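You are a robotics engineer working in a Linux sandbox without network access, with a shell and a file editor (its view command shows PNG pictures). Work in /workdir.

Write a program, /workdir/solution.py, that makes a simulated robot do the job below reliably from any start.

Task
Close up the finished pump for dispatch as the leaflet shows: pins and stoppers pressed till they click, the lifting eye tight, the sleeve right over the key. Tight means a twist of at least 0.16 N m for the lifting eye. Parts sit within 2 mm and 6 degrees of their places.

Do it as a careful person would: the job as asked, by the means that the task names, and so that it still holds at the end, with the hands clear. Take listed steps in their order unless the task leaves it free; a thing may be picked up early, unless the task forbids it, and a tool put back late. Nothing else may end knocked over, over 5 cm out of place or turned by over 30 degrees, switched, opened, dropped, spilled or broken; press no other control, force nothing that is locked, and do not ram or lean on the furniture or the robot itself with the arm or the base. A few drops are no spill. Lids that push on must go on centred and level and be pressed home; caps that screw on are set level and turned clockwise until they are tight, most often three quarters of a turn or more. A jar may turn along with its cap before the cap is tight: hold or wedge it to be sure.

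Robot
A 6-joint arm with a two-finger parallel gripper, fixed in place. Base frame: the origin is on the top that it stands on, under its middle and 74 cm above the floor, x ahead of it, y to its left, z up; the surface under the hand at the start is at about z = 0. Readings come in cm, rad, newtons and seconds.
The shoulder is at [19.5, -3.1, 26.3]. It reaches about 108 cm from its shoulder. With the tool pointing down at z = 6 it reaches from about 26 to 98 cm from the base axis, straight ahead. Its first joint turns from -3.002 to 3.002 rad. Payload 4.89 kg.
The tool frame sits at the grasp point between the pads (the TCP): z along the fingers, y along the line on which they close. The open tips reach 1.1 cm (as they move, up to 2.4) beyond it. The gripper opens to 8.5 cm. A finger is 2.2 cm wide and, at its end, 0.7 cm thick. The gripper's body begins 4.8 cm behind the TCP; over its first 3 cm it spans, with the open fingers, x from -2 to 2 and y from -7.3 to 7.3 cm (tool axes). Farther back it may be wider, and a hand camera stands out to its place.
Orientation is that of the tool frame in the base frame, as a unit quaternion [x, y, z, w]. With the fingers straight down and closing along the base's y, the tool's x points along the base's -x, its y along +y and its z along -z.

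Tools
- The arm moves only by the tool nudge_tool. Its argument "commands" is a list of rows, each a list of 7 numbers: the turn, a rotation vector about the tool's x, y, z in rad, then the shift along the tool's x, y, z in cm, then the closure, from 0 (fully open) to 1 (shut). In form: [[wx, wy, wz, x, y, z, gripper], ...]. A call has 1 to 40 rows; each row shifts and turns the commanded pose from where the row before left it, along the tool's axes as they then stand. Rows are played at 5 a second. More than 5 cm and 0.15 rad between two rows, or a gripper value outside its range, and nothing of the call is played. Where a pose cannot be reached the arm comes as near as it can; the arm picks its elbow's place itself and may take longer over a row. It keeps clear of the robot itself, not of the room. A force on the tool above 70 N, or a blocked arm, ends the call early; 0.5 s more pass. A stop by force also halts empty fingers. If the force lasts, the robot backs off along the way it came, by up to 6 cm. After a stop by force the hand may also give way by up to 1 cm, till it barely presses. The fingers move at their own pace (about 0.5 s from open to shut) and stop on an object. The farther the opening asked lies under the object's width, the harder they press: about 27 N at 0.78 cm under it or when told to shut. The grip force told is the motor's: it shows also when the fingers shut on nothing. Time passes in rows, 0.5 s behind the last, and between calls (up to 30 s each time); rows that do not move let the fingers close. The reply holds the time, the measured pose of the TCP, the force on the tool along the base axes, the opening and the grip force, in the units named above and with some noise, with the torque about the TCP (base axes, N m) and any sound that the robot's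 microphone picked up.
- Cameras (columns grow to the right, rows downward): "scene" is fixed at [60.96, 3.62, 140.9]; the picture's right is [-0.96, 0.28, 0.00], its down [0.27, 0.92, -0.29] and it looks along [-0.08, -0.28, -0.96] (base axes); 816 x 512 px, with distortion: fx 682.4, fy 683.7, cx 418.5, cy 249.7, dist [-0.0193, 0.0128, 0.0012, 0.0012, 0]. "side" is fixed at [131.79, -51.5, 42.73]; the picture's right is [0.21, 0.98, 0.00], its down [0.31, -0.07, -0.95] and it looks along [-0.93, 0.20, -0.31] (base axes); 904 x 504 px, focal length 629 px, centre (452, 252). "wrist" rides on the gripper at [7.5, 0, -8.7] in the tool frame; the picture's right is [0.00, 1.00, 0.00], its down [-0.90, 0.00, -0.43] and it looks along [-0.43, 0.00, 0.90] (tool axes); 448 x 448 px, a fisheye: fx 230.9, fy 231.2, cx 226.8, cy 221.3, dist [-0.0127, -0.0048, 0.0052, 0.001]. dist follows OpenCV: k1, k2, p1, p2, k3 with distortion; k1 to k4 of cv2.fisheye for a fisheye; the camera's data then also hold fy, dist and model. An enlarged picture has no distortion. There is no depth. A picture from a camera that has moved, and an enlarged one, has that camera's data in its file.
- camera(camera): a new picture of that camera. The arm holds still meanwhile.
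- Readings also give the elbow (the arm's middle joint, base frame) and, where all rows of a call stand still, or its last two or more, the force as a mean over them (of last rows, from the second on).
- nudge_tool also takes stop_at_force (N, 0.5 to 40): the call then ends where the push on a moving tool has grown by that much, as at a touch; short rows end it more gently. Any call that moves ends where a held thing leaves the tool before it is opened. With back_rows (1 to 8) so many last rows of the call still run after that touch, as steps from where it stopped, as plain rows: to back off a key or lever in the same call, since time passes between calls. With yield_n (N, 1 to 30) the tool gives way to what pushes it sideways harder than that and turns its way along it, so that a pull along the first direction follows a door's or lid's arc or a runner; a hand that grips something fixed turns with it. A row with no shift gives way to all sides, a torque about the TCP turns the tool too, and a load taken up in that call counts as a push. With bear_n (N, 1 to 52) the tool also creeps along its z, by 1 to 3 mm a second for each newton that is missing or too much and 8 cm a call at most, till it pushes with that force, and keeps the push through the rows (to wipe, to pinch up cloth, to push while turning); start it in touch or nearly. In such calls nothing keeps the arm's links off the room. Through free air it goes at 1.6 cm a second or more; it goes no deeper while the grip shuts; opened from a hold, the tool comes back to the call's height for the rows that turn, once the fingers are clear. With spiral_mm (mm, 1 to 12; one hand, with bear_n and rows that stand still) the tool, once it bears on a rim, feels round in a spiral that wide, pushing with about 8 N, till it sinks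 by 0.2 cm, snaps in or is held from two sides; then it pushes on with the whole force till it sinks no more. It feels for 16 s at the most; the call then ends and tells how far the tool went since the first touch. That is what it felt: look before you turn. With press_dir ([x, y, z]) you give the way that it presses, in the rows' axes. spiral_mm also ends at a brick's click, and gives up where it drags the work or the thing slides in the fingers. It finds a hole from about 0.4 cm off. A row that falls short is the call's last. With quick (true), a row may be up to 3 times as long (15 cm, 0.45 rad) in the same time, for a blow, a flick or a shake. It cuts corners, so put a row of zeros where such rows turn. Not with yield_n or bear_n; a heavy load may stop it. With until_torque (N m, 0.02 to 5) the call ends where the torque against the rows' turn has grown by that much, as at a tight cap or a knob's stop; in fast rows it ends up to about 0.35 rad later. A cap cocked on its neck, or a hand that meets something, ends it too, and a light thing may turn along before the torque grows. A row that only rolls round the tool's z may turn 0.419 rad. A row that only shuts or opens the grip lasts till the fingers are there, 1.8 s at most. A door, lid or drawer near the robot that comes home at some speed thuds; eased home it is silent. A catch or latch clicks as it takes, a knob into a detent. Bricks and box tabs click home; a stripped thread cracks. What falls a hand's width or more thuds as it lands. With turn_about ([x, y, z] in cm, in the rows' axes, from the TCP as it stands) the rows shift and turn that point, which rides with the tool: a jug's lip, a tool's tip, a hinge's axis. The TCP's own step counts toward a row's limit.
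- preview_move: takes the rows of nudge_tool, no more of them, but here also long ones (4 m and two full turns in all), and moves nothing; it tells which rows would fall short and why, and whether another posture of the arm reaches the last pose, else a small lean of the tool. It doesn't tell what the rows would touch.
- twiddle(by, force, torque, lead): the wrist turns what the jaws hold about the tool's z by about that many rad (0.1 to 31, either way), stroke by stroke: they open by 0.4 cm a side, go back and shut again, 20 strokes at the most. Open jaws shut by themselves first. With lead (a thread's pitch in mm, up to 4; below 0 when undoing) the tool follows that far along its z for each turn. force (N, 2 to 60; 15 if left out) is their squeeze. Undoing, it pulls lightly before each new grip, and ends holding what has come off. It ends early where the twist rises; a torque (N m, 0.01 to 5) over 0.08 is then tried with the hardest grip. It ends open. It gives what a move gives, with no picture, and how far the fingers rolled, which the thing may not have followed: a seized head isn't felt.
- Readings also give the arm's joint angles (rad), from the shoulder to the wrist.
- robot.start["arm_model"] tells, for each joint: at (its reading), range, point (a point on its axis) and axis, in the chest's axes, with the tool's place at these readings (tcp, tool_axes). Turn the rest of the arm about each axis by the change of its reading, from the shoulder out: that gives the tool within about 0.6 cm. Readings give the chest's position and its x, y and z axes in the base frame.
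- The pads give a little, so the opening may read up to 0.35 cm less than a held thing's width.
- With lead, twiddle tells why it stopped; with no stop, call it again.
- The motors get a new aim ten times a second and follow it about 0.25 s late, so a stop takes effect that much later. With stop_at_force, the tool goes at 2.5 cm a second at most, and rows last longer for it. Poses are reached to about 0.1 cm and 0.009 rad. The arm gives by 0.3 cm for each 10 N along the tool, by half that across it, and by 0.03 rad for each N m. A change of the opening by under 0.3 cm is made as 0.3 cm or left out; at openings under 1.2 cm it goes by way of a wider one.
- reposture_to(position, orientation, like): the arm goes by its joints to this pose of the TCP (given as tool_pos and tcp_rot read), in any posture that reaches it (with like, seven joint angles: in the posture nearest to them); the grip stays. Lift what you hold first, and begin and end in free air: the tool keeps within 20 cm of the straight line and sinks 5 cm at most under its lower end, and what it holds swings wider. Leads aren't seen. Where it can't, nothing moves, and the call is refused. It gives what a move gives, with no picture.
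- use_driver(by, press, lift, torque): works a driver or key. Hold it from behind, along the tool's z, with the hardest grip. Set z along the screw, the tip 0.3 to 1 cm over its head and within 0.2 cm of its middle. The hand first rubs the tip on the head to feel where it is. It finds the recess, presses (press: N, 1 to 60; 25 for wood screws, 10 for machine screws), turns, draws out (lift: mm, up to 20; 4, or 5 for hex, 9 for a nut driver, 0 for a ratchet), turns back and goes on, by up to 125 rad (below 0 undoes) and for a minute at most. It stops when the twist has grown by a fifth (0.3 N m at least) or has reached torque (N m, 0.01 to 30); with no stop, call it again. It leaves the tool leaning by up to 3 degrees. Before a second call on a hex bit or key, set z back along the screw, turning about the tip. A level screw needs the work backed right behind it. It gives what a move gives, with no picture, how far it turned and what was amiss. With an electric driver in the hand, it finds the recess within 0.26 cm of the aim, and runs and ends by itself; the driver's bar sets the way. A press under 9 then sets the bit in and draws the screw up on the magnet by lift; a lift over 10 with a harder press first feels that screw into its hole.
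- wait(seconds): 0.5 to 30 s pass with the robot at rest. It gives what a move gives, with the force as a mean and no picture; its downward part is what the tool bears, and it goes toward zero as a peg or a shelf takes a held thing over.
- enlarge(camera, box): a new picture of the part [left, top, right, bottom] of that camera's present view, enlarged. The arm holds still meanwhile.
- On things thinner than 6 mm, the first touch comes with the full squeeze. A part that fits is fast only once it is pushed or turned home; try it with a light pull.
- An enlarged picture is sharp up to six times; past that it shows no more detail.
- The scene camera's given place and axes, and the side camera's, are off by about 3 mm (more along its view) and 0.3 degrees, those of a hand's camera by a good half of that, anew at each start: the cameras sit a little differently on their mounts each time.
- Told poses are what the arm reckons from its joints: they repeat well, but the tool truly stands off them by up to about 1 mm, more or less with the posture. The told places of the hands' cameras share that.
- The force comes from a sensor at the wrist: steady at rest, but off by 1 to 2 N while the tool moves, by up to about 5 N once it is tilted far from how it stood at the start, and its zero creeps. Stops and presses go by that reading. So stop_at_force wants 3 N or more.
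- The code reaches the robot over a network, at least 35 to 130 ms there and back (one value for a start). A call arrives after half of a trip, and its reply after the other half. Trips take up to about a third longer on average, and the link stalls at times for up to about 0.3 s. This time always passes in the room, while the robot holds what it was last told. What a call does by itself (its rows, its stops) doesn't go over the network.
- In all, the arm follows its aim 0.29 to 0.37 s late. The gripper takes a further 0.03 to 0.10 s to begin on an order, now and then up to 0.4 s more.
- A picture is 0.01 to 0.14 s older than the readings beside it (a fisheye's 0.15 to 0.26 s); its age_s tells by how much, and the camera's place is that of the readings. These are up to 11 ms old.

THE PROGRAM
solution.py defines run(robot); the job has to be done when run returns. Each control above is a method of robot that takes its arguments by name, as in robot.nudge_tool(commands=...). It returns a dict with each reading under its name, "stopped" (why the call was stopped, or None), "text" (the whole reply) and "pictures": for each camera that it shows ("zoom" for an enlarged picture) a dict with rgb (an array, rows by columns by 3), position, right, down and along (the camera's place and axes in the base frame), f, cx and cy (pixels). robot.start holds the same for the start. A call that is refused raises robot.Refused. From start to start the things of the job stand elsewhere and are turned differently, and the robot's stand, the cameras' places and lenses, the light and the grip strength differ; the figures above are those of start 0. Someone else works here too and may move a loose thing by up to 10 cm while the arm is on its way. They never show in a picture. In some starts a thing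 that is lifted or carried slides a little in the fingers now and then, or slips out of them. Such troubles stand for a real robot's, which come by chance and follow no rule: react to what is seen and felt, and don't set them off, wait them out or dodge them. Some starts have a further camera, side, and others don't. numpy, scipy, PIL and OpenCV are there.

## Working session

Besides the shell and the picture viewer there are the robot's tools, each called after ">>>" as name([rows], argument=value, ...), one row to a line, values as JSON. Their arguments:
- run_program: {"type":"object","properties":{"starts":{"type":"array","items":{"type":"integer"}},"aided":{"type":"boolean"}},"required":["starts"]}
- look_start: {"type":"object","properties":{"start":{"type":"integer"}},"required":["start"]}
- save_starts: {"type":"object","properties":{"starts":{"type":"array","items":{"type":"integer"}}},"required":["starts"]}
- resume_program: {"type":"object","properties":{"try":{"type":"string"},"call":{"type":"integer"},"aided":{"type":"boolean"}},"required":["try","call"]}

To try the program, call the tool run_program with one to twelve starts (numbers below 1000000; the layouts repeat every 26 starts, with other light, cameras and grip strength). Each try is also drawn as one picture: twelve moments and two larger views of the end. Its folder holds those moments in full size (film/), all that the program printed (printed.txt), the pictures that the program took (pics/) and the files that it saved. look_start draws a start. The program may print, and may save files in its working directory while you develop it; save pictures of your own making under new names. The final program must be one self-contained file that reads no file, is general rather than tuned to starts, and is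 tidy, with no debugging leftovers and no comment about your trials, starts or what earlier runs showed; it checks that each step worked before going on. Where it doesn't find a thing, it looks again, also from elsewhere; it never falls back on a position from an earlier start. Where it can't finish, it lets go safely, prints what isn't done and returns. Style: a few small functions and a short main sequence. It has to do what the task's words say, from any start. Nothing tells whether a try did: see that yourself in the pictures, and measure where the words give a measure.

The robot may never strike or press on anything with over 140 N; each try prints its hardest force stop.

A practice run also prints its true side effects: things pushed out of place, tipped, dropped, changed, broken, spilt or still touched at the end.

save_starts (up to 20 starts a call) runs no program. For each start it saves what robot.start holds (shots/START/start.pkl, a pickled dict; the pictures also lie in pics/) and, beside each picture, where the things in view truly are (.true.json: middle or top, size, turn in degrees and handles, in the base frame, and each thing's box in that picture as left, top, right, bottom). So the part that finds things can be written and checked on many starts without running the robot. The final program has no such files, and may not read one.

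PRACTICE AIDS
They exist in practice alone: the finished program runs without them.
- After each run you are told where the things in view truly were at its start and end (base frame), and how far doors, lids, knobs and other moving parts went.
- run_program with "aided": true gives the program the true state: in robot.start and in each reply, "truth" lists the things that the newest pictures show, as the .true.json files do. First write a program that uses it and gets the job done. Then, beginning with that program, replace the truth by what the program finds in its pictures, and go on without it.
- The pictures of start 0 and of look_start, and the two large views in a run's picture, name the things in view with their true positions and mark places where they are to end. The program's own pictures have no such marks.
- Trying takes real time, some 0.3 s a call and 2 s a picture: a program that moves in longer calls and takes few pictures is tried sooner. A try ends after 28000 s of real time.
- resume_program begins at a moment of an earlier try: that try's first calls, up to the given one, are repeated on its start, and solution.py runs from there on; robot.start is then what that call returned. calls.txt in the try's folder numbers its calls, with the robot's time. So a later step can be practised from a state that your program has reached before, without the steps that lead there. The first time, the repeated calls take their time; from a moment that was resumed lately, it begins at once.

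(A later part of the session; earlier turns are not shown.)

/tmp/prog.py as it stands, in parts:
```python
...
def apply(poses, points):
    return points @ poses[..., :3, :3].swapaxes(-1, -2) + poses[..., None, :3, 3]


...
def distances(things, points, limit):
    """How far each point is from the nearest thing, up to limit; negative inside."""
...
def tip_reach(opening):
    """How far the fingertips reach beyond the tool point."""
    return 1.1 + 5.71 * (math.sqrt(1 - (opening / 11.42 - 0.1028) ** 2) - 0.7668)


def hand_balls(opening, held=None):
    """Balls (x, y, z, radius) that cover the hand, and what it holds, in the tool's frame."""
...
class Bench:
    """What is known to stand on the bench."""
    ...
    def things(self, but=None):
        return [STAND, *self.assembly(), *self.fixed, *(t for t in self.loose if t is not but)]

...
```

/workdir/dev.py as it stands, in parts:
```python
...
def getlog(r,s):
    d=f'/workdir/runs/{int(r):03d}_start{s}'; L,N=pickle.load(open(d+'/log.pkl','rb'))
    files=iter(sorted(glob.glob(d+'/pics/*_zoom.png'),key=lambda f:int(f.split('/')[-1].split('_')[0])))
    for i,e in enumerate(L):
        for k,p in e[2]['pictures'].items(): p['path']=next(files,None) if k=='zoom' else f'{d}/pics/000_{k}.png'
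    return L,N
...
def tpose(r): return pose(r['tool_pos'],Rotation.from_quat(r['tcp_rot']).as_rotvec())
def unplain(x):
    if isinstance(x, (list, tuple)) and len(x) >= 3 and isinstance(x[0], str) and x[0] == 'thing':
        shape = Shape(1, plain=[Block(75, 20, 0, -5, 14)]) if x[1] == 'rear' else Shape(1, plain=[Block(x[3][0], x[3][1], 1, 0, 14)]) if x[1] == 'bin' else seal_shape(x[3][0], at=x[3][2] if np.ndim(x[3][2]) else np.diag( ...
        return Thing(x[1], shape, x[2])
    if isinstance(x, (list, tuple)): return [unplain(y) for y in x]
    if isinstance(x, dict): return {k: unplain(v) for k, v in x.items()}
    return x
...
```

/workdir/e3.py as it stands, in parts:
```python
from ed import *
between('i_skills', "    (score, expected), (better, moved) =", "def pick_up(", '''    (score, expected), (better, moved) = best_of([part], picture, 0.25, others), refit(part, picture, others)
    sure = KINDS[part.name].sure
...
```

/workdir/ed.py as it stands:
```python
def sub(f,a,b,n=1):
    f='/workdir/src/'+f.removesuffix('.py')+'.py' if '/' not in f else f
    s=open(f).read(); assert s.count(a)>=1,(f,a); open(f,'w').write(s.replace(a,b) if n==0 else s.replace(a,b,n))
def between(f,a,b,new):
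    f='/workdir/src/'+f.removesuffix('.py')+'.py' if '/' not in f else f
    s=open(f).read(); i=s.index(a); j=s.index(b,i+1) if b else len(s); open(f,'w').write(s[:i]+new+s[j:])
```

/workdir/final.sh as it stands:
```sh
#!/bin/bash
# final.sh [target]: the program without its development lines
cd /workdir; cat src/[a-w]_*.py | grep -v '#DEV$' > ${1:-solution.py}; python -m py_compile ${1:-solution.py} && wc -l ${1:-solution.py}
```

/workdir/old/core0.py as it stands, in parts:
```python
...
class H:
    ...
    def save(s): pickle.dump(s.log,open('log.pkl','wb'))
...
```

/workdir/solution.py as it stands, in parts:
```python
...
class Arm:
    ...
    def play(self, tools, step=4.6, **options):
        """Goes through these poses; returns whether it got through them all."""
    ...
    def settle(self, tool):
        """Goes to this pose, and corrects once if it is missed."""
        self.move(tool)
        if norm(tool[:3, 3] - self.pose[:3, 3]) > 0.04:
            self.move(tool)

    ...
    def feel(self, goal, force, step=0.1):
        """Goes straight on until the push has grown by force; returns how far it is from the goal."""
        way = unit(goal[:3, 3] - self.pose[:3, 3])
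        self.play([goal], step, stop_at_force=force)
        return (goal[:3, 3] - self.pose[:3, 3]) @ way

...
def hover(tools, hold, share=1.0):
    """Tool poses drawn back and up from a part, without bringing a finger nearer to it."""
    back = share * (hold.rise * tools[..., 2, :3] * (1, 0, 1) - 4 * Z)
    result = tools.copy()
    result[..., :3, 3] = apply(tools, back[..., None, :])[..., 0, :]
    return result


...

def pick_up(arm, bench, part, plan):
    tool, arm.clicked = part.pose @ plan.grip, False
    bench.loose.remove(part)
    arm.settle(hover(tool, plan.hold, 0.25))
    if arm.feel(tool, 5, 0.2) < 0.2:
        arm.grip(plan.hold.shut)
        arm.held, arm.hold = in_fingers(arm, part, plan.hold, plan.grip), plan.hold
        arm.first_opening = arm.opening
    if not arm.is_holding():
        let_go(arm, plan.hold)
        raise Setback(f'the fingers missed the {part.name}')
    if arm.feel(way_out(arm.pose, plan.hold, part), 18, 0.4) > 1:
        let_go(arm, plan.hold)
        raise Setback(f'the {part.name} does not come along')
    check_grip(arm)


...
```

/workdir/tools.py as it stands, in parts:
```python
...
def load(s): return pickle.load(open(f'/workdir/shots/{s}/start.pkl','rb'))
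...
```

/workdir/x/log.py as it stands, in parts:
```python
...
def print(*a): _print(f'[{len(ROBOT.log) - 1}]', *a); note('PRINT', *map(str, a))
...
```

```bash
cd /workdir && cat > /tmp/r5.py <<'E'
import sys; sys.path.insert(0,'/workdir')
from dev import *
def rackpts(rack):
    e=np.concatenate([np.linspace(a,b,160) for a,b in [((-7.7,-3.8),(7.7,-3.8)),((7.7,-3.8),(7.7,3.8)),((7.7,3.8),(-7.7,3.8)),((-7.7,3.8),(-7.7,-3.8))]])
    return apply(rack.pose,np.c_[e,np.full(len(e),2.1)])
for r,s,seat,calls in [(36,134,9,(214,328,354)),(35,108,None,(424,)),(36,131,None,(207,295)),(35,105,None,(316,317)),(37,121,None,(282,)),(37,115,None,(220,))]:
    L,N=getlog(r,s)
    for j in calls:
        st=[n for n in N if n[1][0]=='STATE' and n[0]<j][-1][2]['state']
        b=Bench(**unplain(st)['bench'])
        T=tpose(L[j][2]); w=L[j][2]['gripper_width']; tip=tip_reach(w)
        print(r,s,j,'w',w,'tilt',round(math.degrees(math.acos(-T[2,2]))),T[:3,3])
        hand=hand_balls(w); P=apply(T,hand[:,:3])
        for t in b.things():
            d=distances([t],P,50)-hand[:,3]
            if d.min()<1.0: print('    near',t.name,round(d.min(),2),hand[d.argmin()])
        print('    bench',round((P[:,2]-hand[:,3]).min(),2))
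        rack=[t for t in b.loose if t.name=='rack'][0]
        q=apply(inv(T),rackpts(rack))
        for side in (-1,1):
            for lo,hi in ((0,0.7),(0.7,1.4),(1.4,2.2)):
                m=(side*q[:,1]>w/2+lo)&(side*q[:,1]<w/2+hi)&(abs(q[:,0])<2.5)
                if m.any():
                    k=np.flatnonzero(m)[abs(q[m,0]).argmin()]; print('      side',side,'y+',lo,'x',round(q[k,0],2),'back',round(tip-q[k,2],2))
E
python3 /tmp/r5.py | cut -c1-220
```

```text
36 134 214 w 3.81 tilt 38 [25.72 -7.91  3.44]
    near rack 0.36 [-1.1   -1.905  0.373  0.   ]
    near pin 0.54 [-1.1   -1.905  2.373  0.   ]
    bench 0.89
      side -1 y+ 0 x -1.25 back 1.56
      side -1 y+ 0.7 x -1.4 back 1.68
      side -1 y+ 1.4 x -1.54 back 1.79
36 134 328 w 3.81 tilt 45 [25.47 -8.08  2.95]
    near rack 0.38 [-1.1   -1.905  0.373  0.   ]
    near pin 0.43 [-0.363  1.905  2.373  0.   ]
    bench 0.49
      side -1 y+ 0 x -1.25 back 2.33
      side -1 y+ 0.7 x -1.47 back 2.54
      side -1 y+ 1.4 x -1.68 back 2.75
      side 1 y+ 0 x -1.81 back 2.9
36 134 354 w 3.81 tilt 30 [25.41 -7.58  2.82]
    near rack 0.3 [-1.1   -1.905  0.373  0.   ]
    near pin 0.52 [-0.363  1.905  2.373  0.   ]
    bench 0.2
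      side -1 y+ 0 x -1.29 back 2.2
      side -1 y+ 0.7 x -1.47 back 2.3
      side -1 y+ 1.4 x -1.66 back 2.42
35 108 424 w 3.81 tilt 38 [25.67 -7.91  3.27]
    near rack 0.32 [-1.1   -1.905  0.373  0.   ]
    near pin 0.47 [-1.1   -1.905  2.373  0.   ]
    bench 0.72
      side -1 y+ 0 x -1.43 back 1.91
      side -1 y+ 0.7 x -1.57 back 2.02
      side -1 y+ 1.4 x -1.71 back 2.13
36 131 207 w 2.28 tilt 60 [ 74.08 -10.24   3.47]
    near rack 0.05 [-0.8    2.49   2.031  0.   ]
    near pin 0.76 [-1.1    1.74   1.631  0.   ]
    near pin 0.57 [-1.1   -1.14   2.431  0.   ]
    bench 1.3
      side 1 y+ 0.7 x -0.53 back 0.57
      side 1 y+ 1.4 x -0.0 back -0.34
36 131 295 w 2.28 tilt 15 [76.2  -8.88  3.49]
    near rack 0.1 [1.1   1.14  1.431 0.   ]
    near pin 0.46 [ 0.363 -1.14   2.431  0.   ]
    bench 0.85
      side 1 y+ 0 x 1.14 back 1.27
      side 1 y+ 0.7 x 1.22 back 1.29
      side 1 y+ 1.4 x 1.31 back 1.32
35 105 316 w 2.32 tilt 15 [76.71 -9.33  4.7 ]
    near rack -0.02 [ 1.1   -1.16   2.431  0.   ]
    bench 2.05
      side -1 y+ 0 x 0.59 back -0.14
      side -1 y+ 0.7 x 1.04 back -0.02
      side -1 y+ 1.4 x 1.61 back 0.12
35 105 317 w 2.32 tilt 15 [76.71 -9.34  4.71]
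    near rack -0.01 [ 1.1   -1.16   2.431  0.   ]
    bench 2.06
      side -1 y+ 0 x 0.6 back -0.15
      side -1 y+ 0.7 x 1.05 back -0.04
      side -1 y+ 1.4 x 1.62 back 0.11
37 121 282 w 3.81 tilt 0 [ 65.91 -69.96   3.83]
    near rack 0.22 [-1.1   -2.605  2.373  0.   ]
    near eye -0.05 [-1.1    2.605  2.373  0.   ]
    near pin 0.65 [-0.363  1.905  2.373  0.   ]
    bench 1.45
      side -1 y+ 0 x -1.35 back 0.54
      side -1 y+ 0.7 x -1.11 back 0.53
      side -1 y+ 1.4 x -0.87 back 0.53
37 115 220 w 2.28 tilt 60 [ 43.39 -33.28   2.66]
    near rest 0.14 [-1.1   -1.84   2.431  0.   ]
    near key 0.8 [ 0.8   -2.49   2.031  0.   ]
    bench 0.49
```

```bash
cd /workdir && cat > /tmp/mont.py <<'E'
import json,glob,os,sys
from PIL import Image, ImageDraw
d=sys.argv[1]; zmax=float(sys.argv[2]); lo,hi=int(sys.argv[3]),int(sys.argv[4])
fs=sorted(glob.glob(d+'/pics/*_zoom.json'),key=lambda f:int(os.path.basename(f).split('_')[0]))
calls=[l.split() for l in open(d+'/calls.txt')]
enl=[c for c in calls if c[3]=='enlarge']
sel=[]
for f,c in zip(fs,enl):
    j=json.load(open(f))
    if lo<=int(c[0])<=hi and j['position'][2]<zmax and (len(sys.argv)<6 or j['f']>float(sys.argv[5])):
        k=int(c[0]); dts=[round(float(calls[i][1])-float(calls[i-1][1]),1) for i in range(k,min(k+6,len(calls)))]
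        sel.append((f,c[0],dts))
W=250; n=len(sel); cols=6
im=Image.new('RGB',(W*cols,W*((n+cols-1)//cols)))
for i,(f,c,dts) in enumerate(sel):
    p=Image.open(f.replace('.json','.png')).convert('RGB').resize((W,W))
    ImageDraw.Draw(p).text((4,4),f'{c} {dts}',fill=(255,0,0))
    im.paste(p,((i%cols)*W,(i//cols)*W))
im.save('/tmp/m.png'); print(n)
E
python3 /tmp/mont.py runs/039_start157 24 130 560 1200
```

```text
14
```

View /tmp/m.png

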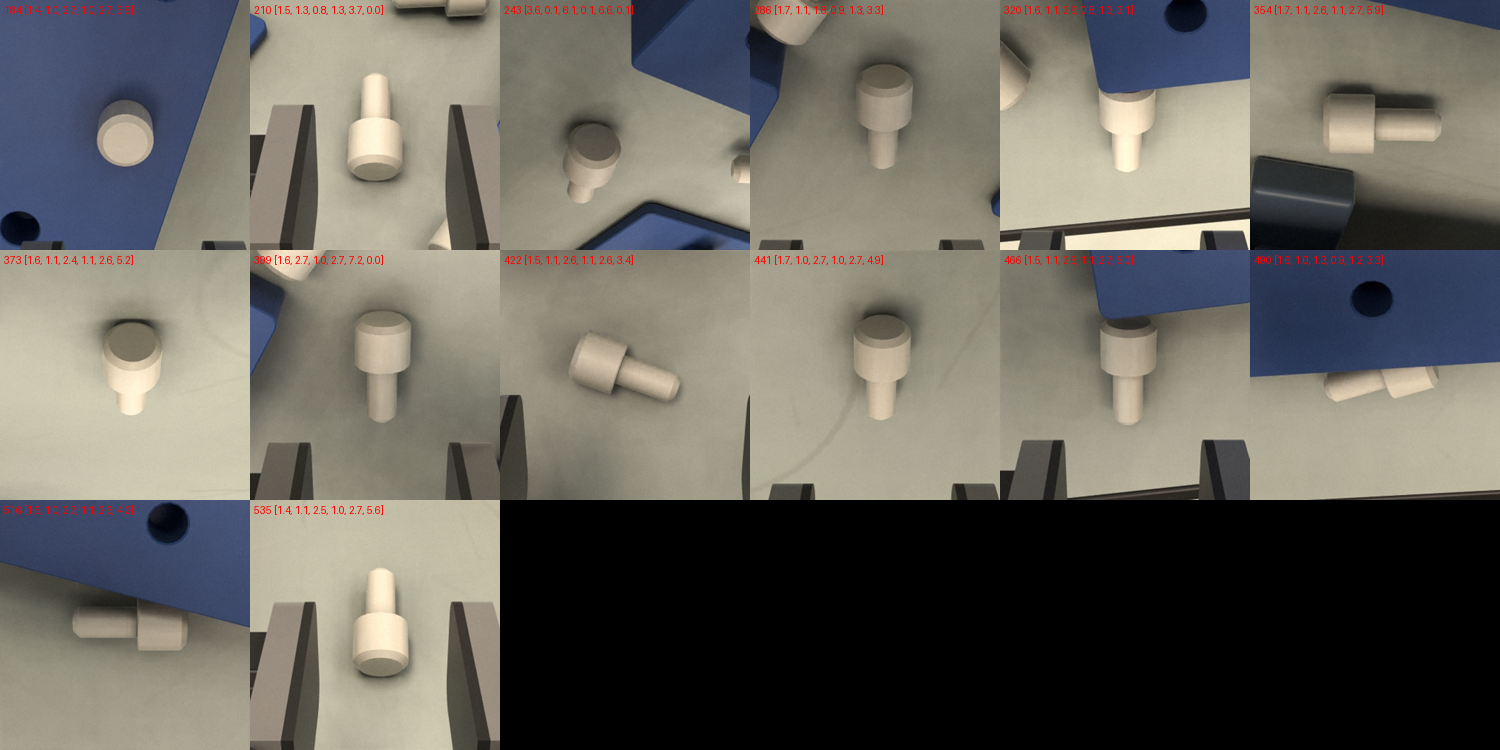

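```bash
cd /workdir && cp solution.py /tmp/solution_run039.py && python3 - <<'E'
from ed import *
sub('i_skills','''def pick_up(arm, bench, part, plan):
''','''def close_in(arm, tool, hold):
    """Feels the open fingers down round a part; returns whether nothing was in their way."""
    near = hover(tool, hold, 0.25)
    if not arm.play([near], 0.4, stop_at_force=8):
        return False
    arm.settle(near)
    return arm.feel(tool, 5, 0.2) < 0.2


def pick_up(arm, bench, part, plan):
''')
sub('i_skills','''    arm.settle(hover(tool, plan.hold, 0.25))
    if arm.feel(tool, 5, 0.2) < 0.2:
''','''    if close_in(arm, tool, plan.hold):
''')
E
./final.sh /tmp/cand.py && diff /tmp/solution_run039.py /tmp/cand.py
```

```text
1941 /tmp/cand.py
1669a1670,1678
> def close_in(arm, tool, hold):
>     """Feels the open fingers down round a part; returns whether nothing was in their way."""
>     near = hover(tool, hold, 0.25)
>     if not arm.play([near], 0.4, stop_at_force=8):
>         return False
>     arm.settle(near)
>     return arm.feel(tool, 5, 0.2) < 0.2
> 
> 
1673,1674c1682
<     arm.settle(hover(tool, plan.hold, 0.25))
<     if arm.feel(tool, 5, 0.2) < 0.2:
---
>     if close_in(arm, tool, plan.hold):
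```

```bash
cd /workdir && ./final.sh && grep -c "DEV" solution.py; awk 'length>120' solution.py | wc -l; cp -r src /tmp/src_c13
```

```text
1941 solution.py
0
0
```

>>> run_program(starts=[186,183,140,141,142,143,144,145,146,147,148,149])

```text
start 186: the program ran to its end; ended at 2000 s after 781 calls; force stops 0; side effects: none; picture: runs/040_start186/film.png
truly, at the start (base frame, cm): large port seal middle [58.8, -41.0, 1.7], turned 124.0 degrees; large port cover middle [66.4, -50.0, 1.5], turned -157.0 degrees; small port seal middle [55.2, -35.7, 1.7], turned 124.0 degrees; small port cover middle [59.6, -67.6, 1.5], turned 47.0 degrees; shaft key middle [52.4, -31.6, 1.9], turned 124.0 degrees; shaft sleeve middle [69.9, -64.8, 2.5], turned -17.0 degrees; push pin middle [28.7, -28.8, 0.7], turned 87.0 degrees; push pin middle [31.7, -15.5, 1.9], turned 135.0 degrees; push pin middle [25.2, -7.1, 0.7], turned 139.0 degrees; push pin middle [31.6, -21.0, 1.9], turned 135.0 degrees; push pin middle [31.7, -26.2, 0.7], turned 42.0 degrees; push pin middle [19.3, -19.8, 0.7], turned 150.0 degrees; dust stopper middle [20.9, -24.0, 1.1], turned -19.0 degrees; dust stopper middle [18.9, -28.2, 1.1], turned -97.0 degrees; lifting eye middle [18.0, -9.7, 0.9], turned -167.0 degrees; finished pump middle [42.1, -42.8, 6.6], turned 135.0 degrees
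truly, at the end (base frame, cm): large port seal middle [37.0, -37.7, 12.9], turned 165.0 degrees; large port cover middle [37.0, -37.7, 13.9], turned 135.0 degrees; small port seal middle [45.5, -46.1, 12.9], turned -2.0 degrees; small port cover middle [45.5, -46.2, 13.9], turned -45.0 degrees; shaft key middle [51.4, -52.1, 7.8], turned 135.0 degrees; shaft sleeve middle [51.3, -52.1, 6.1], turned 135.0 degrees; push pin middle [47.5, -44.1, 13.5], turned 75.0 degrees; push pin middle [35.8, -41.4, 13.5], turned 90.0 degrees; push pin middle [43.4, -48.2, 13.5], turned -131.0 degrees; push pin middle [40.7, -36.5, 13.5], turned 121.0 degrees; push pin middle [33.2, -38.9, 13.5], turned -105.0 degrees; push pin middle [38.2, -33.9, 13.5], turned -45.0 degrees; dust stopper middle [31.0, -34.6, 13.4], turned -19.0 degrees; dust stopper middle [33.9, -31.7, 13.4], turned -63.0 degrees; lifting eye middle [41.5, -42.2, 14.7], turned -149.0 degrees
pin: the fingers missed the pin
pin: the pin is not where it was
pin: the fingers missed the pin
pin: the fingers missed the pin
pin: the fingers missed the pin
pin: the fingers missed the pin
pin: the fingers missed the pin
The pump is closed up.

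start 183: the program ran to its end; ended at 1740 s after 694 calls; force stops 0; side effects: none; picture: runs/040_start183/film.png
truly, at the start (base frame, cm): large port seal middle [54.6, -9.0, 1.7], turned -1.0 degrees; large port cover middle [26.0, -1.3, 1.5], turned -57.0 degrees; small port seal middle [61.0, -9.1, 1.7], turned -1.0 degrees; small port cover middle [44.3, -8.6, 1.5], turned -110.0 degrees; shaft key middle [66.0, -9.2, 1.9], turned -1.0 degrees; shaft sleeve middle [24.3, 16.3, 2.5], turned 79.0 degrees; push pin middle [72.7, -7.7, 0.7], turned 28.0 degrees; push pin middle [76.1, -10.3, 0.7], turned 172.0 degrees; push pin middle [85.3, -9.4, 0.7], turned 105.0 degrees; push pin middle [75.1, 3.3, 0.7], turned -36.0 degrees; push pin middle [72.3, -3.0, 0.7], turned 122.0 degrees; push pin middle [85.4, -2.5, 1.9], turned 0.0 degrees; dust stopper middle [78.9, 8.0, 1.1], turned -51.0 degrees; dust stopper middle [79.2, 14.7, 1.1], turned -8.0 degrees; lifting eye middle [91.0, 4.3, 0.9], turned -157.0 degrees; leaflet middle [52.6, 34.3, 13.3], turned 19.0 degrees
truly, at the end (base frame, cm): large port seal middle [62.2, 5.5, 12.9], turned -118.0 degrees; large port cover middle [62.2, 5.5, 13.9], turned 0.0 degrees; small port seal middle [50.3, 5.5, 12.9], turned 40.0 degrees; small port cover middle [50.2, 5.5, 13.9], turned 1.0 degrees; shaft key middle [41.8, 5.5, 7.8], turned 0.0 degrees; shaft sleeve middle [41.9, 5.5, 6.1], turned 0.0 degrees; push pin middle [64.0, 9.0, 13.5], turned -44.0 degrees; push pin middle [64.0, 2.0, 13.5], turned -74.0 degrees; push pin middle [50.2, 8.4, 13.5], turned 76.0 degrees; push pin middle [50.2, 2.6, 13.5], turned -73.0 degrees; push pin middle [60.4, 9.0, 13.5], turned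 136.0 degrees; push pin middle [60.4, 2.0, 13.5], turned 44.0 degrees; dust stopper middle [68.6, 7.6, 13.4], turned -38.0 degrees; dust stopper middle [68.6, 3.4, 13.4], turned -67.0 degrees; lifting eye middle [55.8, 5.5, 14.7], turned -175.0 degrees; low stacking crate middle [6.0, 46.0, 5.5], turned 1.0 degrees
pin: the fingers missed the pin
pin: the fingers missed the pin
pin: the fingers missed the pin
key: the key does not sit right
The pump is closed up.

start 140: the program ran to its end; ended at 2189 s after 766 calls; force stops 0; side effects: none; picture: runs/040_start140/film.png
truly, at the start (base frame, cm): large port seal middle [46.8, -12.9, 1.7], turned 6.0 degrees; large port cover middle [21.1, -2.2, 1.5], turned -97.0 degrees; small port seal middle [53.1, -12.3, 1.7], turned 6.0 degrees; small port cover middle [31.6, -12.4, 1.5], turned 22.0 degrees; shaft key middle [58.1, -11.8, 1.9], turned 6.0 degrees; shaft sleeve middle [32.5, 4.7, 2.5], turned -54.0 degrees; push pin middle [67.4, -14.5, 0.7], turned -135.0 degrees; push pin middle [72.7, -8.3, 0.7], turned 176.0 degrees; push pin middle [72.9, -17.5, 0.7], turned 160.0 degrees; push pin middle [81.7, 1.3, 0.7], turned -146.0 degrees; push pin middle [66.9, -8.7, 0.7], turned 170.0 degrees; push pin middle [85.4, -7.5, 1.9], turned 0.0 degrees; dust stopper middle [78.9, 7.5, 1.1], turned 5.0 degrees; dust stopper middle [83.1, 10.2, 1.1], turned -34.0 degrees; lifting eye middle [89.2, -16.0, 0.9], turned -177.0 degrees; leaflet middle [53.3, 24.1, 13.3], turned -9.0 degrees
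truly, at the end (base frame, cm): large port seal middle [62.2, 0.6, 12.9], turned 45.0 degrees; large port cover middle [62.2, 0.5, 13.9], turned -180.0 degrees; small port seal middle [50.2, 0.5, 12.9], turned 42.0 degrees; small port cover middle [50.2, 0.5, 13.9], turned 0.0 degrees; shaft key middle [41.8, 0.5, 7.8], turned 1.0 degrees; shaft sleeve middle [41.9, 0.5, 6.1], turned 0.0 degrees; push pin middle [64.0, 4.0, 13.5], turned -42.0 degrees; push pin middle [50.2, -2.4, 13.5], turned -90.0 degrees; push pin middle [60.4, 4.0, 13.5], turned 1.0 degrees; push pin middle [64.0, -3.0, 13.5], turned -72.0 degrees; push pin middle [50.2, 3.4, 13.5], turned 27.0 degrees; push pin middle [60.4, -3.0, 13.5], turned 45.0 degrees; dust stopper middle [68.6, 2.6, 13.4], turned -11.0 degrees; dust stopper middle [68.6, -1.6, 13.4], turned -49.0 degrees; lifting eye middle [55.8, 0.5, 14.7], turned -164.0 degrees
eye: the arm was stopped: stopped in row 12: the held thing left the tool; the commanded pose is now the measured one
sleeve: the arm was stopped: stopped in row 12: the held thing left the tool; the commanded pose is now the measured one
The pump is closed up.

start 141: the program ran to its end; ended at 1435 s after 580 calls; force stops 0; side effects: none; picture: runs/040_start141/film.png
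truly, at the start (base frame, cm): large port seal middle [47.6, -46.0, 1.7], turned 127.0 degrees; large port cover middle [63.3, -75.7, 1.5], turned 158.0 degrees; small port seal middle [43.7, -40.9, 1.7], turned 127.0 degrees; small port cover middle [61.0, -57.5, 1.5], turned 90.0 degrees; shaft key middle [40.7, -36.9, 1.9], turned 127.0 degrees; shaft sleeve middle [50.8, -63.7, 2.5], turned 59.0 degrees; push pin middle [36.2, -33.3, 0.7], turned -62.0 degrees; push pin middle [34.3, -26.6, 0.7], turned 83.0 degrees; push pin middle [17.8, -11.5, 0.7], turned 148.0 degrees; push pin middle [24.5, -28.1, 1.9], turned 135.0 degrees; push pin middle [9.2, -34.2, 0.7], turned 134.0 degrees; push pin middle [16.1, -28.7, 0.7], turned 56.0 degrees; dust stopper middle [17.5, -35.0, 1.1], turned -22.0 degrees; dust stopper middle [7.8, -39.7, 1.1], turned 88.0 degrees; lifting eye middle [24.3, -14.3, 0.9], turned -6.0 degrees; finished pump middle [35.0, -49.9, 6.6], turned 135.0 degrees
truly, at the end (base frame, cm): large port seal middle [30.0, -44.8, 12.9], turned 136.0 degrees; large port cover middle [29.9, -44.8, 13.9], turned 134.0 degrees; small port seal middle [38.4, -53.3, 12.9], turned -19.0 degrees; small port cover middle [38.4, -53.2, 13.9], turned -45.0 degrees; shaft key middle [44.3, -59.2, 7.8], turned 135.0 degrees; shaft sleeve middle [44.3, -59.1, 6.1], turned 135.0 degrees; push pin middle [40.4, -51.2, 13.5], turned 90.0 degrees; push pin middle [28.7, -48.5, 13.5], turned -165.0 degrees; push pin middle [26.2, -46.0, 13.5], turned -138.0 degrees; push pin middle [33.7, -43.6, 13.5], turned 105.0 degrees; push pin middle [36.3, -55.3, 13.5], turned 112.0 degrees; push pin middle [31.1, -41.0, 13.5], turned 59.0 degrees; dust stopper middle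 [23.9, -41.7, 13.4], turned -22.0 degrees; dust stopper middle [26.9, -38.7, 13.4], turned 58.0 degrees; lifting eye middle [34.4, -49.3, 14.7], turned 112.0 degrees
pin: the fingers missed the pin
The pump is closed up.

start 142: the program ran to its end; ended at 1173 s after 489 calls; force stops 0; side effects: none; picture: runs/040_start142/film.png
truly, at the start (base frame, cm): large port seal middle [66.6, 1.7, 1.7], turned -174.0 degrees; large port cover middle [95.0, -1.5, 1.5], turned -136.0 degrees; small port seal middle [60.2, 1.0, 1.7], turned -174.0 degrees; small port cover middle [83.1, -7.1, 1.5], turned 25.0 degrees; shaft key middle [55.2, 0.5, 1.9], turned -174.0 degrees; shaft sleeve middle [84.0, -20.1, 2.5], turned 47.0 degrees; push pin middle [48.4, 1.0, 0.7], turned 119.0 degrees; push pin middle [43.9, 1.1, 0.7], turned -45.0 degrees; push pin middle [37.2, 6.9, 0.7], turned 135.0 degrees; push pin middle [39.1, -10.6, 0.7], turned -57.0 degrees; push pin middle [33.4, -2.5, 1.9], turned 180.0 degrees; push pin middle [31.2, -16.1, 0.7], turned 54.0 degrees; dust stopper middle [38.6, -19.5, 1.1], turned 47.0 degrees; dust stopper middle [33.9, -8.1, 1.1], turned -129.0 degrees; lifting eye middle [25.8, -0.5, 3.6], turned -90.0 degrees; finished pump middle [60.0, -10.5, 6.6], turned 180.0 degrees
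truly, at the end (base frame, cm): large port seal middle [52.8, -10.6, 12.9], turned 177.0 degrees; large port cover middle [52.8, -10.5, 13.9], turned -180.0 degrees; small port seal middle [64.8, -10.6, 12.9], turned 27.0 degrees; small port cover middle [64.8, -10.5, 13.9], turned 0.0 degrees; shaft key middle [73.2, -10.5, 7.8], turned 180.0 degrees; shaft sleeve middle [73.1, -10.5, 6.1], turned -179.0 degrees; push pin middle [54.6, -14.0, 13.5], turned -61.0 degrees; push pin middle [64.8, -13.4, 13.5], turned -74.0 degrees; push pin middle [51.0, -7.0, 13.5], turned -104.0 degrees; push pin middle [64.8, -7.6, 13.5], turned 29.0 degrees; push pin middle [54.6, -7.0, 13.5], turned 150.0 degrees; push pin middle [51.0, -14.0, 13.5], turned -120.0 degrees; dust stopper middle [46.4, -8.4, 13.4], turned 77.0 degrees; dust stopper middle [46.4, -12.6, 13.4], turned -131.0 degrees; lifting eye middle [59.2, -10.5, 14.7], turned -112.0 degrees
The pump is closed up.

start 143: the program ran to its end; ended at 3442 s after 896 calls; force stops 0; side effects: none; picture: runs/040_start143/film.png
truly, at the start (base frame, cm): large port seal middle [35.2, -38.8, 1.7], turned -56.0 degrees; large port cover middle [29.7, -19.8, 1.5], turned 80.0 degrees; small port seal middle [38.8, -44.1, 1.7], turned -56.0 degrees; small port cover middle [22.3, -27.4, 1.5], turned -171.0 degrees; shaft key middle [41.6, -48.2, 1.9], turned -56.0 degrees; shaft sleeve middle [48.0, -17.1, 2.5], turned 109.0 degrees; push pin middle [56.0, -68.1, 0.7], turned -69.0 degrees; push pin middle [58.4, -62.9, 1.9], turned -42.0 degrees; push pin middle [81.4, -70.3, 0.7], turned -36.0 degrees; push pin middle [58.2, -57.4, 1.9], turned -42.0 degrees; push pin middle [66.0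, -56.1, 0.7], turned -153.0 degrees; push pin middle [73.8, -57.9, 0.7], turned -167.0 degrees; dust stopper middle [76.2, -41.2, 1.1], turned 147.0 degrees; dust stopper middle [67.5, -46.6, 1.1], turned -56.0 degrees; lifting eye middle [75.7, -66.1, 0.9], turned -24.0 degrees; leaflet middle [71.8, -17.0, 13.3], turned -48.0 degrees
truly, at the end (base frame, cm): large port seal middle [55.0, -40.0, 12.9], turned 165.0 degrees; large port cover middle [55.0, -40.1, 13.9], turned -45.0 degrees; small port seal middle [46.5, -31.6, 12.9], turned -5.0 degrees; small port cover middle [46.5, -31.6, 13.9], turned 134.0 degrees; shaft key middle [41.6, -48.2, 1.9], turned -56.0 degrees; shaft sleeve middle [48.0, -17.1, 2.5], turned 109.0 degrees; push pin middle [58.7, -38.9, 13.5], turned 104.0 degrees; push pin middle [56.2, -36.3, 13.5], turned -89.0 degrees; push pin middle [48.5, -29.5, 13.5], turned -28.0 degrees; push pin middle [51.2, -41.3, 13.5], turned 15.0 degrees; push pin middle [44.4, -33.6, 13.5], turned -76.0 degrees; push pin middle [53.8, -43.8, 13.5], turned -121.0 degrees; dust stopper middle [58.0, -46.1, 13.4], turned 56.0 degrees; dust stopper middle [61.0, -43.1, 13.4], turned -26.0 degrees; lifting eye middle [80.0, -76.9, 0.9], turned 129.0 degrees; low stacking crate middle [43.8, 28.3, 5.5], turned -44.0 degrees
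eye: the arm was stopped: stopped in row 6: the held thing left the tool; the commanded pose is now the measured one
eye: no eye is to be had
eye: no eye is to be had
eye: no eye is to be had
eye: there is none in sight
Not fitted: eye, key, sleeve

start 144: the program ran to its end; ended at 1390 s after 565 calls; force stops 0; side effects: none; picture: runs/040_start144/film.png
truly, at the start (base frame, cm): large port seal middle [55.5, -24.5, 1.7], turned 13.0 degrees; large port cover middle [26.8, -18.0, 1.5], turned -89.0 degrees; small port seal middle [61.7, -23.1, 1.7], turned 13.0 degrees; small port cover middle [38.7, -15.2, 1.5], turned -174.0 degrees; shaft key middle [66.6, -22.0, 1.9], turned 13.0 degrees; shaft sleeve middle [27.9, -2.5, 2.5], turned 96.0 degrees; push pin middle [82.8, -21.5, 1.9], turned 0.0 degrees; push pin middle [88.5, -26.3, 0.7], turned 100.0 degrees; push pin middle [105.1, -11.7, 0.7], turned -22.0 degrees; push pin middle [77.1, -21.2, 0.7], turned -28.0 degrees; push pin middle [84.5, -8.0, 0.7], turned 88.0 degrees; push pin middle [94.7, -6.5, 0.7], turned -120.0 degrees; dust stopper middle [66.9, 0.0, 1.1], turned -139.0 degrees; dust stopper middle [87.2, 6.0, 1.1], turned -36.0 degrees; lifting eye middle [99.0, -17.6, 0.9], turned 0.0 degrees; seal rest middle [60.5, -23.4, 0.7], turned 13.0 degrees
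truly, at the end (base frame, cm): large port seal middle [67.2, -9.5, 12.9], turned -3.0 degrees; large port cover middle [67.2, -9.5, 13.9], turned 0.0 degrees; small port seal middle [55.2, -9.5, 12.9], turned 25.0 degrees; small port cover middle [55.2, -9.5, 13.9], turned -180.0 degrees; shaft key middle [46.8, -9.5, 7.8], turned 1.0 degrees; shaft sleeve middle [46.9, -9.5, 6.1], turned 0.0 degrees; push pin middle [65.4, -13.0, 13.5], turned 61.0 degrees; push pin middle [55.2, -12.4, 13.5], turned -90.0 degrees; push pin middle [55.2, -6.6, 13.5], turned 119.0 degrees; push pin middle [65.4, -6.0, 13.5], turned 133.0 degrees; push pin middle [69.0, -6.0, 13.5], turned 27.0 degrees; push pin middle [69.0, -13.0, 13.5], turned -90.0 degrees; dust stopper middle [73.6, -7.4, 13.4], turned -94.0 degrees; dust stopper middle [73.6, -11.6, 13.4], turned -65.0 degrees; lifting eye middle [60.8, -9.5, 14.7], turned -149.0 degrees
pin: the pin does not go in
The pump is closed up.

start 145: the program ran to its end; ended at 1446 s after 591 calls; force stops 0; side effects: none; picture: runs/040_start145/film.png
truly, at the start (base frame, cm): large port seal middle [61.1, -22.6, 1.7], turned -11.0 degrees; large port cover middle [29.5, -24.1, 1.5], turned -143.0 degrees; small port seal middle [67.4, -23.9, 1.7], turned -11.0 degrees; small port cover middle [35.5, 1.1, 1.5], turned 31.0 degrees; shaft key middle [72.3, -24.8, 1.9], turned -11.0 degrees; shaft sleeve middle [24.9, -7.3, 2.5], turned 165.0 degrees; push pin middle [84.1, -26.8, 0.7], turned -31.0 degrees; push pin middle [90.1, -24.3, 0.7], turned 79.0 degrees; push pin middle [93.4, -28.4, 0.7], turned -82.0 degrees; push pin middle [78.3, -15.5, 0.7], turned 170.0 degrees; push pin middle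 [85.6, -11.8, 0.7], turned 155.0 degrees; push pin middle [98.8, -12.3, 0.7], turned 16.0 degrees; dust stopper middle [84.0, -4.5, 1.1], turned 45.0 degrees; dust stopper middle [88.7, -2.3, 1.1], turned -1.0 degrees; lifting eye middle [100.1, -27.8, 0.9], turned 66.0 degrees; finished pump middle [60.0, -9.5, 6.6], turned 0.0 degrees
truly, at the end (base frame, cm): large port seal middle [67.3, -9.5, 12.9], turned -149.0 degrees; large port cover middle [67.2, -9.5, 13.9], turned -180.0 degrees; small port seal middle [55.2, -9.5, 12.9], turned 26.0 degrees; small port cover middle [55.2, -9.5, 13.9], turned 0.0 degrees; shaft key middle [46.8, -9.5, 7.8], turned 0.0 degrees; shaft sleeve middle [46.9, -9.5, 6.1], turned -1.0 degrees; push pin middle [65.4, -6.0, 13.5], turned 134.0 degrees; push pin middle [55.2, -6.6, 13.5], turned 15.0 degrees; push pin middle [65.4, -13.0, 13.5], turned -88.0 degrees; push pin middle [55.2, -12.4, 13.5], turned -135.0 degrees; push pin middle [69.0, -13.0, 13.5], turned -89.0 degrees; push pin middle [69.0, -6.0, 13.5], turned 99.0 degrees; dust stopper middle [73.6, -11.6, 13.4], turned 10.0 degrees; dust stopper middle [73.6, -7.4, 13.4], turned -92.0 degrees; lifting eye middle [60.8, -9.5, 14.7], turned -164.0 degrees
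stopper: the fingers missed the stopper
The pump is closed up.

start 146: the program ran to its end; ended at 1254 s after 487 calls; force stops 0; side effects: none; picture: runs/040_start146/film.png
truly, at the start (base frame, cm): large port seal middle [49.7, -8.3, 1.7], turned -5.0 degrees; large port cover middle [20.9, -2.9, 1.5], turned -47.0 degrees; small port seal middle [56.1, -8.8, 1.7], turned -5.0 degrees; small port cover middle [34.3, 1.1, 1.5], turned -86.0 degrees; shaft key middle [61.1, -9.2, 1.9], turned -5.0 degrees; shaft sleeve middle [32.1, 15.4, 2.5], turned 77.0 degrees; push pin middle [77.3, -13.2, 0.7], turned -23.0 degrees; push pin middle [84.1, -11.0, 0.7], turned -161.0 degrees; push pin middle [99.3, -9.1, 0.7], turned 60.0 degrees; push pin middle [75.7, -7.2, 0.7], turned 46.0 degrees; push pin middle [86.2, 2.3, 0.7], turned 13.0 degrees; push pin middle [90.4, -2.5, 1.9], turned 0.0 degrees; dust stopper middle [87.4, 15.5, 1.1], turned -159.0 degrees; dust stopper middle [90.8, 9.1, 1.1], turned -72.0 degrees; lifting eye middle [99.3, -12.8, 0.9], turned 152.0 degrees; seal rest middle [54.9, -8.7, 0.7], turned -5.0 degrees
truly, at the end (base frame, cm): large port seal middle [67.2, 5.5, 12.9], turned -150.0 degrees; large port cover middle [67.2, 5.5, 13.9], turned 0.0 degrees; small port seal middle [55.3, 5.5, 12.9], turned 41.0 degrees; small port cover middle [55.2, 5.5, 13.9], turned 180.0 degrees; shaft key middle [46.8, 5.5, 7.8], turned 1.0 degrees; shaft sleeve middle [46.9, 5.5, 6.1], turned 0.0 degrees; push pin middle [65.4, 9.0, 13.5], turned 149.0 degrees; push pin middle [69.0, 2.0, 13.5], turned -76.0 degrees; push pin middle [55.2, 8.4, 13.5], turned 44.0 degrees; push pin middle [69.0, 9.0, 13.5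], turned 134.0 degrees; push pin middle [55.2, 2.6, 13.5], turned -77.0 degrees; push pin middle [65.4, 2.0, 13.5], turned 45.0 degrees; dust stopper middle [73.6, 3.4, 13.4], turned -145.0 degrees; dust stopper middle [73.6, 7.6, 13.4], turned -146.0 degrees; lifting eye middle [60.8, 5.5, 14.7], turned -97.0 degrees; low stacking crate middle [11.0, 46.0, 5.5], turned 1.0 degrees
The pump is closed up.

start 147: the program ran to its end; ended at 1511 s after 598 calls; force stops 0; side effects: none; picture: runs/040_start147/film.png
truly, at the start (base frame, cm): large port seal middle [37.4, -45.5, 1.7], turned -57.0 degrees; large port cover middle [21.8, -12.4, 1.5], turned -61.0 degrees; small port seal middle [40.9, -50.8, 1.7], turned -57.0 degrees; small port cover middle [22.7, -30.7, 1.5], turned -94.0 degrees; shaft key middle [43.6, -55.0, 1.9], turned -57.0 degrees; shaft sleeve middle [30.7, -6.1, 2.5], turned 55.0 degrees; push pin middle [54.2, -67.5, 1.9], turned -53.0 degrees; push pin middle [56.5, -70.5, 1.9], turned -53.0 degrees; push pin middle [58.8, -73.6, 1.9], turned -53.0 degrees; push pin middle [46.4, -61.1, 0.7], turned -130.0 degrees; push pin middle [65.9, -70.0, 0.7], turned 35.0 degrees; push pin middle [70.7, -76.7, 0.7], turned -152.0 degrees; dust stopper middle [71.8, -50.2, 1.1], turned 148.0 degrees; dust stopper middle [67.4, -55.4, 1.1], turned 146.0 degrees; lifting eye middle [68.9, -72.8, 0.9], turned 84.0 degrees; leaflet middle [65.3, -17.5, 13.3], turned -64.0 degrees
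truly, at the end (base frame, cm): large port seal middle [51.4, -43.6, 12.9], turned -178.0 degrees; large port cover middle [51.4, -43.6, 13.9], turned 135.0 degrees; small port seal middle [42.9, -35.1, 12.9], turned -5.0 degrees; small port cover middle [42.9, -35.1, 13.9], turned -45.0 degrees; shaft key middle [37.0, -29.2, 7.8], turned -44.0 degrees; shaft sleeve middle [37.0, -29.3, 6.1], turned -45.0 degrees; push pin middle [47.7, -44.8, 13.5], turned 15.0 degrees; push pin middle [52.6, -39.9, 13.5], turned -105.0 degrees; push pin middle [50.2, -47.4, 13.5], turned -60.0 degrees; push pin middle [55.2, -42.4, 13.5], turned -104.0 degrees; push pin middle [45.0, -33.1, 13.5], turned -14.0 degrees; push pin middle [40.9, -37.2, 13.5], turned -92.0 degrees; dust stopper middle [57.4, -46.7, 13.4], turned 44.0 degrees; dust stopper middle [54.5, -49.6, 13.4], turned -137.0 degrees; lifting eye middle [46.9, -39.1, 14.7], turned 148.0 degrees; low stacking crate middle [40.3, 24.8, 5.5], turned -44.0 degrees
large cover: the fingers missed the large cover
pin: the fingers missed the pin
The pump is closed up.

start 148: the program ran to its end; ended at 1240 s after 527 calls; force stops 0; side effects: none; picture: runs/040_start148/film.png
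truly, at the start (base frame, cm): large port seal middle [50.9, -23.2, 1.7], turned 10.0 degrees; large port cover middle [19.2, -9.9, 1.5], turned -173.0 degrees; small port seal middle [57.2, -22.0, 1.7], turned 10.0 degrees; small port cover middle [37.2, -13.4, 1.5], turned 165.0 degrees; shaft key middle [62.1, -21.1, 1.9], turned 10.0 degrees; shaft sleeve middle [38.9, -1.3, 2.5], turned -64.0 degrees; push pin middle [74.9, -25.0, 0.7], turned -134.0 degrees; push pin middle [87.7, -27.0, 0.7], turned -129.0 degrees; push pin middle [94.1, -27.4, 0.7], turned 173.0 degrees; push pin middle [84.7, -9.3, 0.7], turned 2.0 degrees; push pin middle [87.4, -4.6, 0.7], turned 83.0 degrees; push pin middle [99.8, -11.6, 0.7], turned -92.0 degrees; dust stopper middle [81.4, -3.4, 1.1], turned 97.0 degrees; dust stopper middle [93.0, -4.4, 1.1], turned -66.0 degrees; lifting eye middle [99.4, -24.4, 0.9], turned -122.0 degrees; seal rest middle [56.0, -22.2, 0.7], turned 10.0 degrees
truly, at the end (base frame, cm): large port seal middle [67.2, -9.5, 12.9], turned -3.0 degrees; large port cover middle [67.2, -9.5, 13.9], turned -180.0 degrees; small port seal middle [55.2, -9.5, 12.9], turned 27.0 degrees; small port cover middle [55.2, -9.5, 13.9], turned -180.0 degrees; shaft key middle [46.8, -9.5, 7.8], turned 0.0 degrees; shaft sleeve middle [46.9, -9.5, 6.1], turned 0.0 degrees; push pin middle [55.2, -12.4, 13.5], turned -94.0 degrees; push pin middle [65.4, -13.0, 13.5], turned -89.0 degrees; push pin middle [69.0, -6.0, 13.5], turned -60.0 degrees; push pin middle [65.4, -6.0, 13.5], turned 136.0 degrees; push pin middle [55.2, -6.6, 13.5], turned 87.0 degrees; push pin middle [69.0, -13.0, 13.5], turned -104.0 degrees; dust stopper middle [73.6, -11.6, 13.4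], turned 126.0 degrees; dust stopper middle [73.6, -7.4, 13.4], turned -8.0 degrees; lifting eye middle [60.8, -9.5, 14.7], turned -173.0 degrees
pin: the pin slipped out of the fingers
The pump is closed up.

start 149: the program ran to its end; ended at 1324 s after 539 calls; force stops 0; side effects: none; picture: runs/040_start149/film.png
truly, at the start (base frame, cm): large port seal middle [57.2, -24.5, 1.7], turned 2.0 degrees; large port cover middle [26.8, -14.6, 1.5], turned 10.0 degrees; small port seal middle [63.6, -24.2, 1.7], turned 2.0 degrees; small port cover middle [37.7, -19.5, 1.5], turned -137.0 degrees; shaft key middle [68.6, -24.0, 1.9], turned 2.0 degrees; shaft sleeve middle [47.5, 4.0, 2.5], turned -137.0 degrees; push pin middle [74.3, -21.8, 0.7], turned 136.0 degrees; push pin middle [81.3, -29.7, 0.7], turned -167.0 degrees; push pin middle [103.2, -11.2, 0.7], turned 17.0 degrees; push pin middle [82.8, -17.5, 1.9], turned 0.0 degrees; push pin middle [86.6, -17.5, 1.9], turned 0.0 degrees; push pin middle [75.0, -26.8, 0.7], turned -99.0 degrees; dust stopper middle [83.9, -4.3, 1.1], turned 35.0 degrees; dust stopper middle [88.2, 5.5, 1.1], turned -127.0 degrees; lifting eye middle [98.2, -15.7, 0.9], turned 163.0 degrees; leaflet middle [54.1, 25.2, 13.3], turned 2.0 degrees
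truly, at the end (base frame, cm): large port seal middle [67.2, -9.5, 12.9], turned -116.0 degrees; large port cover middle [67.2, -9.5, 13.9], turned 0.0 degrees; small port seal middle [55.2, -9.5, 12.9], turned 26.0 degrees; small port cover middle [55.2, -9.5, 13.9], turned -180.0 degrees; shaft key middle [46.8, -9.5, 7.8], turned 1.0 degrees; shaft sleeve middle [46.9, -9.5, 6.1], turned 0.0 degrees; push pin middle [55.2, -12.4, 13.5], turned -90.0 degrees; push pin middle [69.0, -6.0, 13.5], turned 31.0 degrees; push pin middle [55.2, -6.6, 13.5], turned -2.0 degrees; push pin middle [65.4, -13.0, 13.5], turned 45.0 degrees; push pin middle [65.4, -6.0, 13.5], turned -75.0 degrees; push pin middle [69.0, -13.0, 13.5], turned -90.0 degrees; dust stopper middle [73.6, -11.6, 13.4], turned 81.0 degrees; dust stopper middle [73.6, -7.4, 13.4], turned 159.0 degrees; lifting eye middle [60.8, -9.5, 14.7], turned -168.0 degrees
eye: the arm was stopped: stopped in row 4: the held thing left the tool; the commanded pose is now the measured one
The pump is closed up.
```

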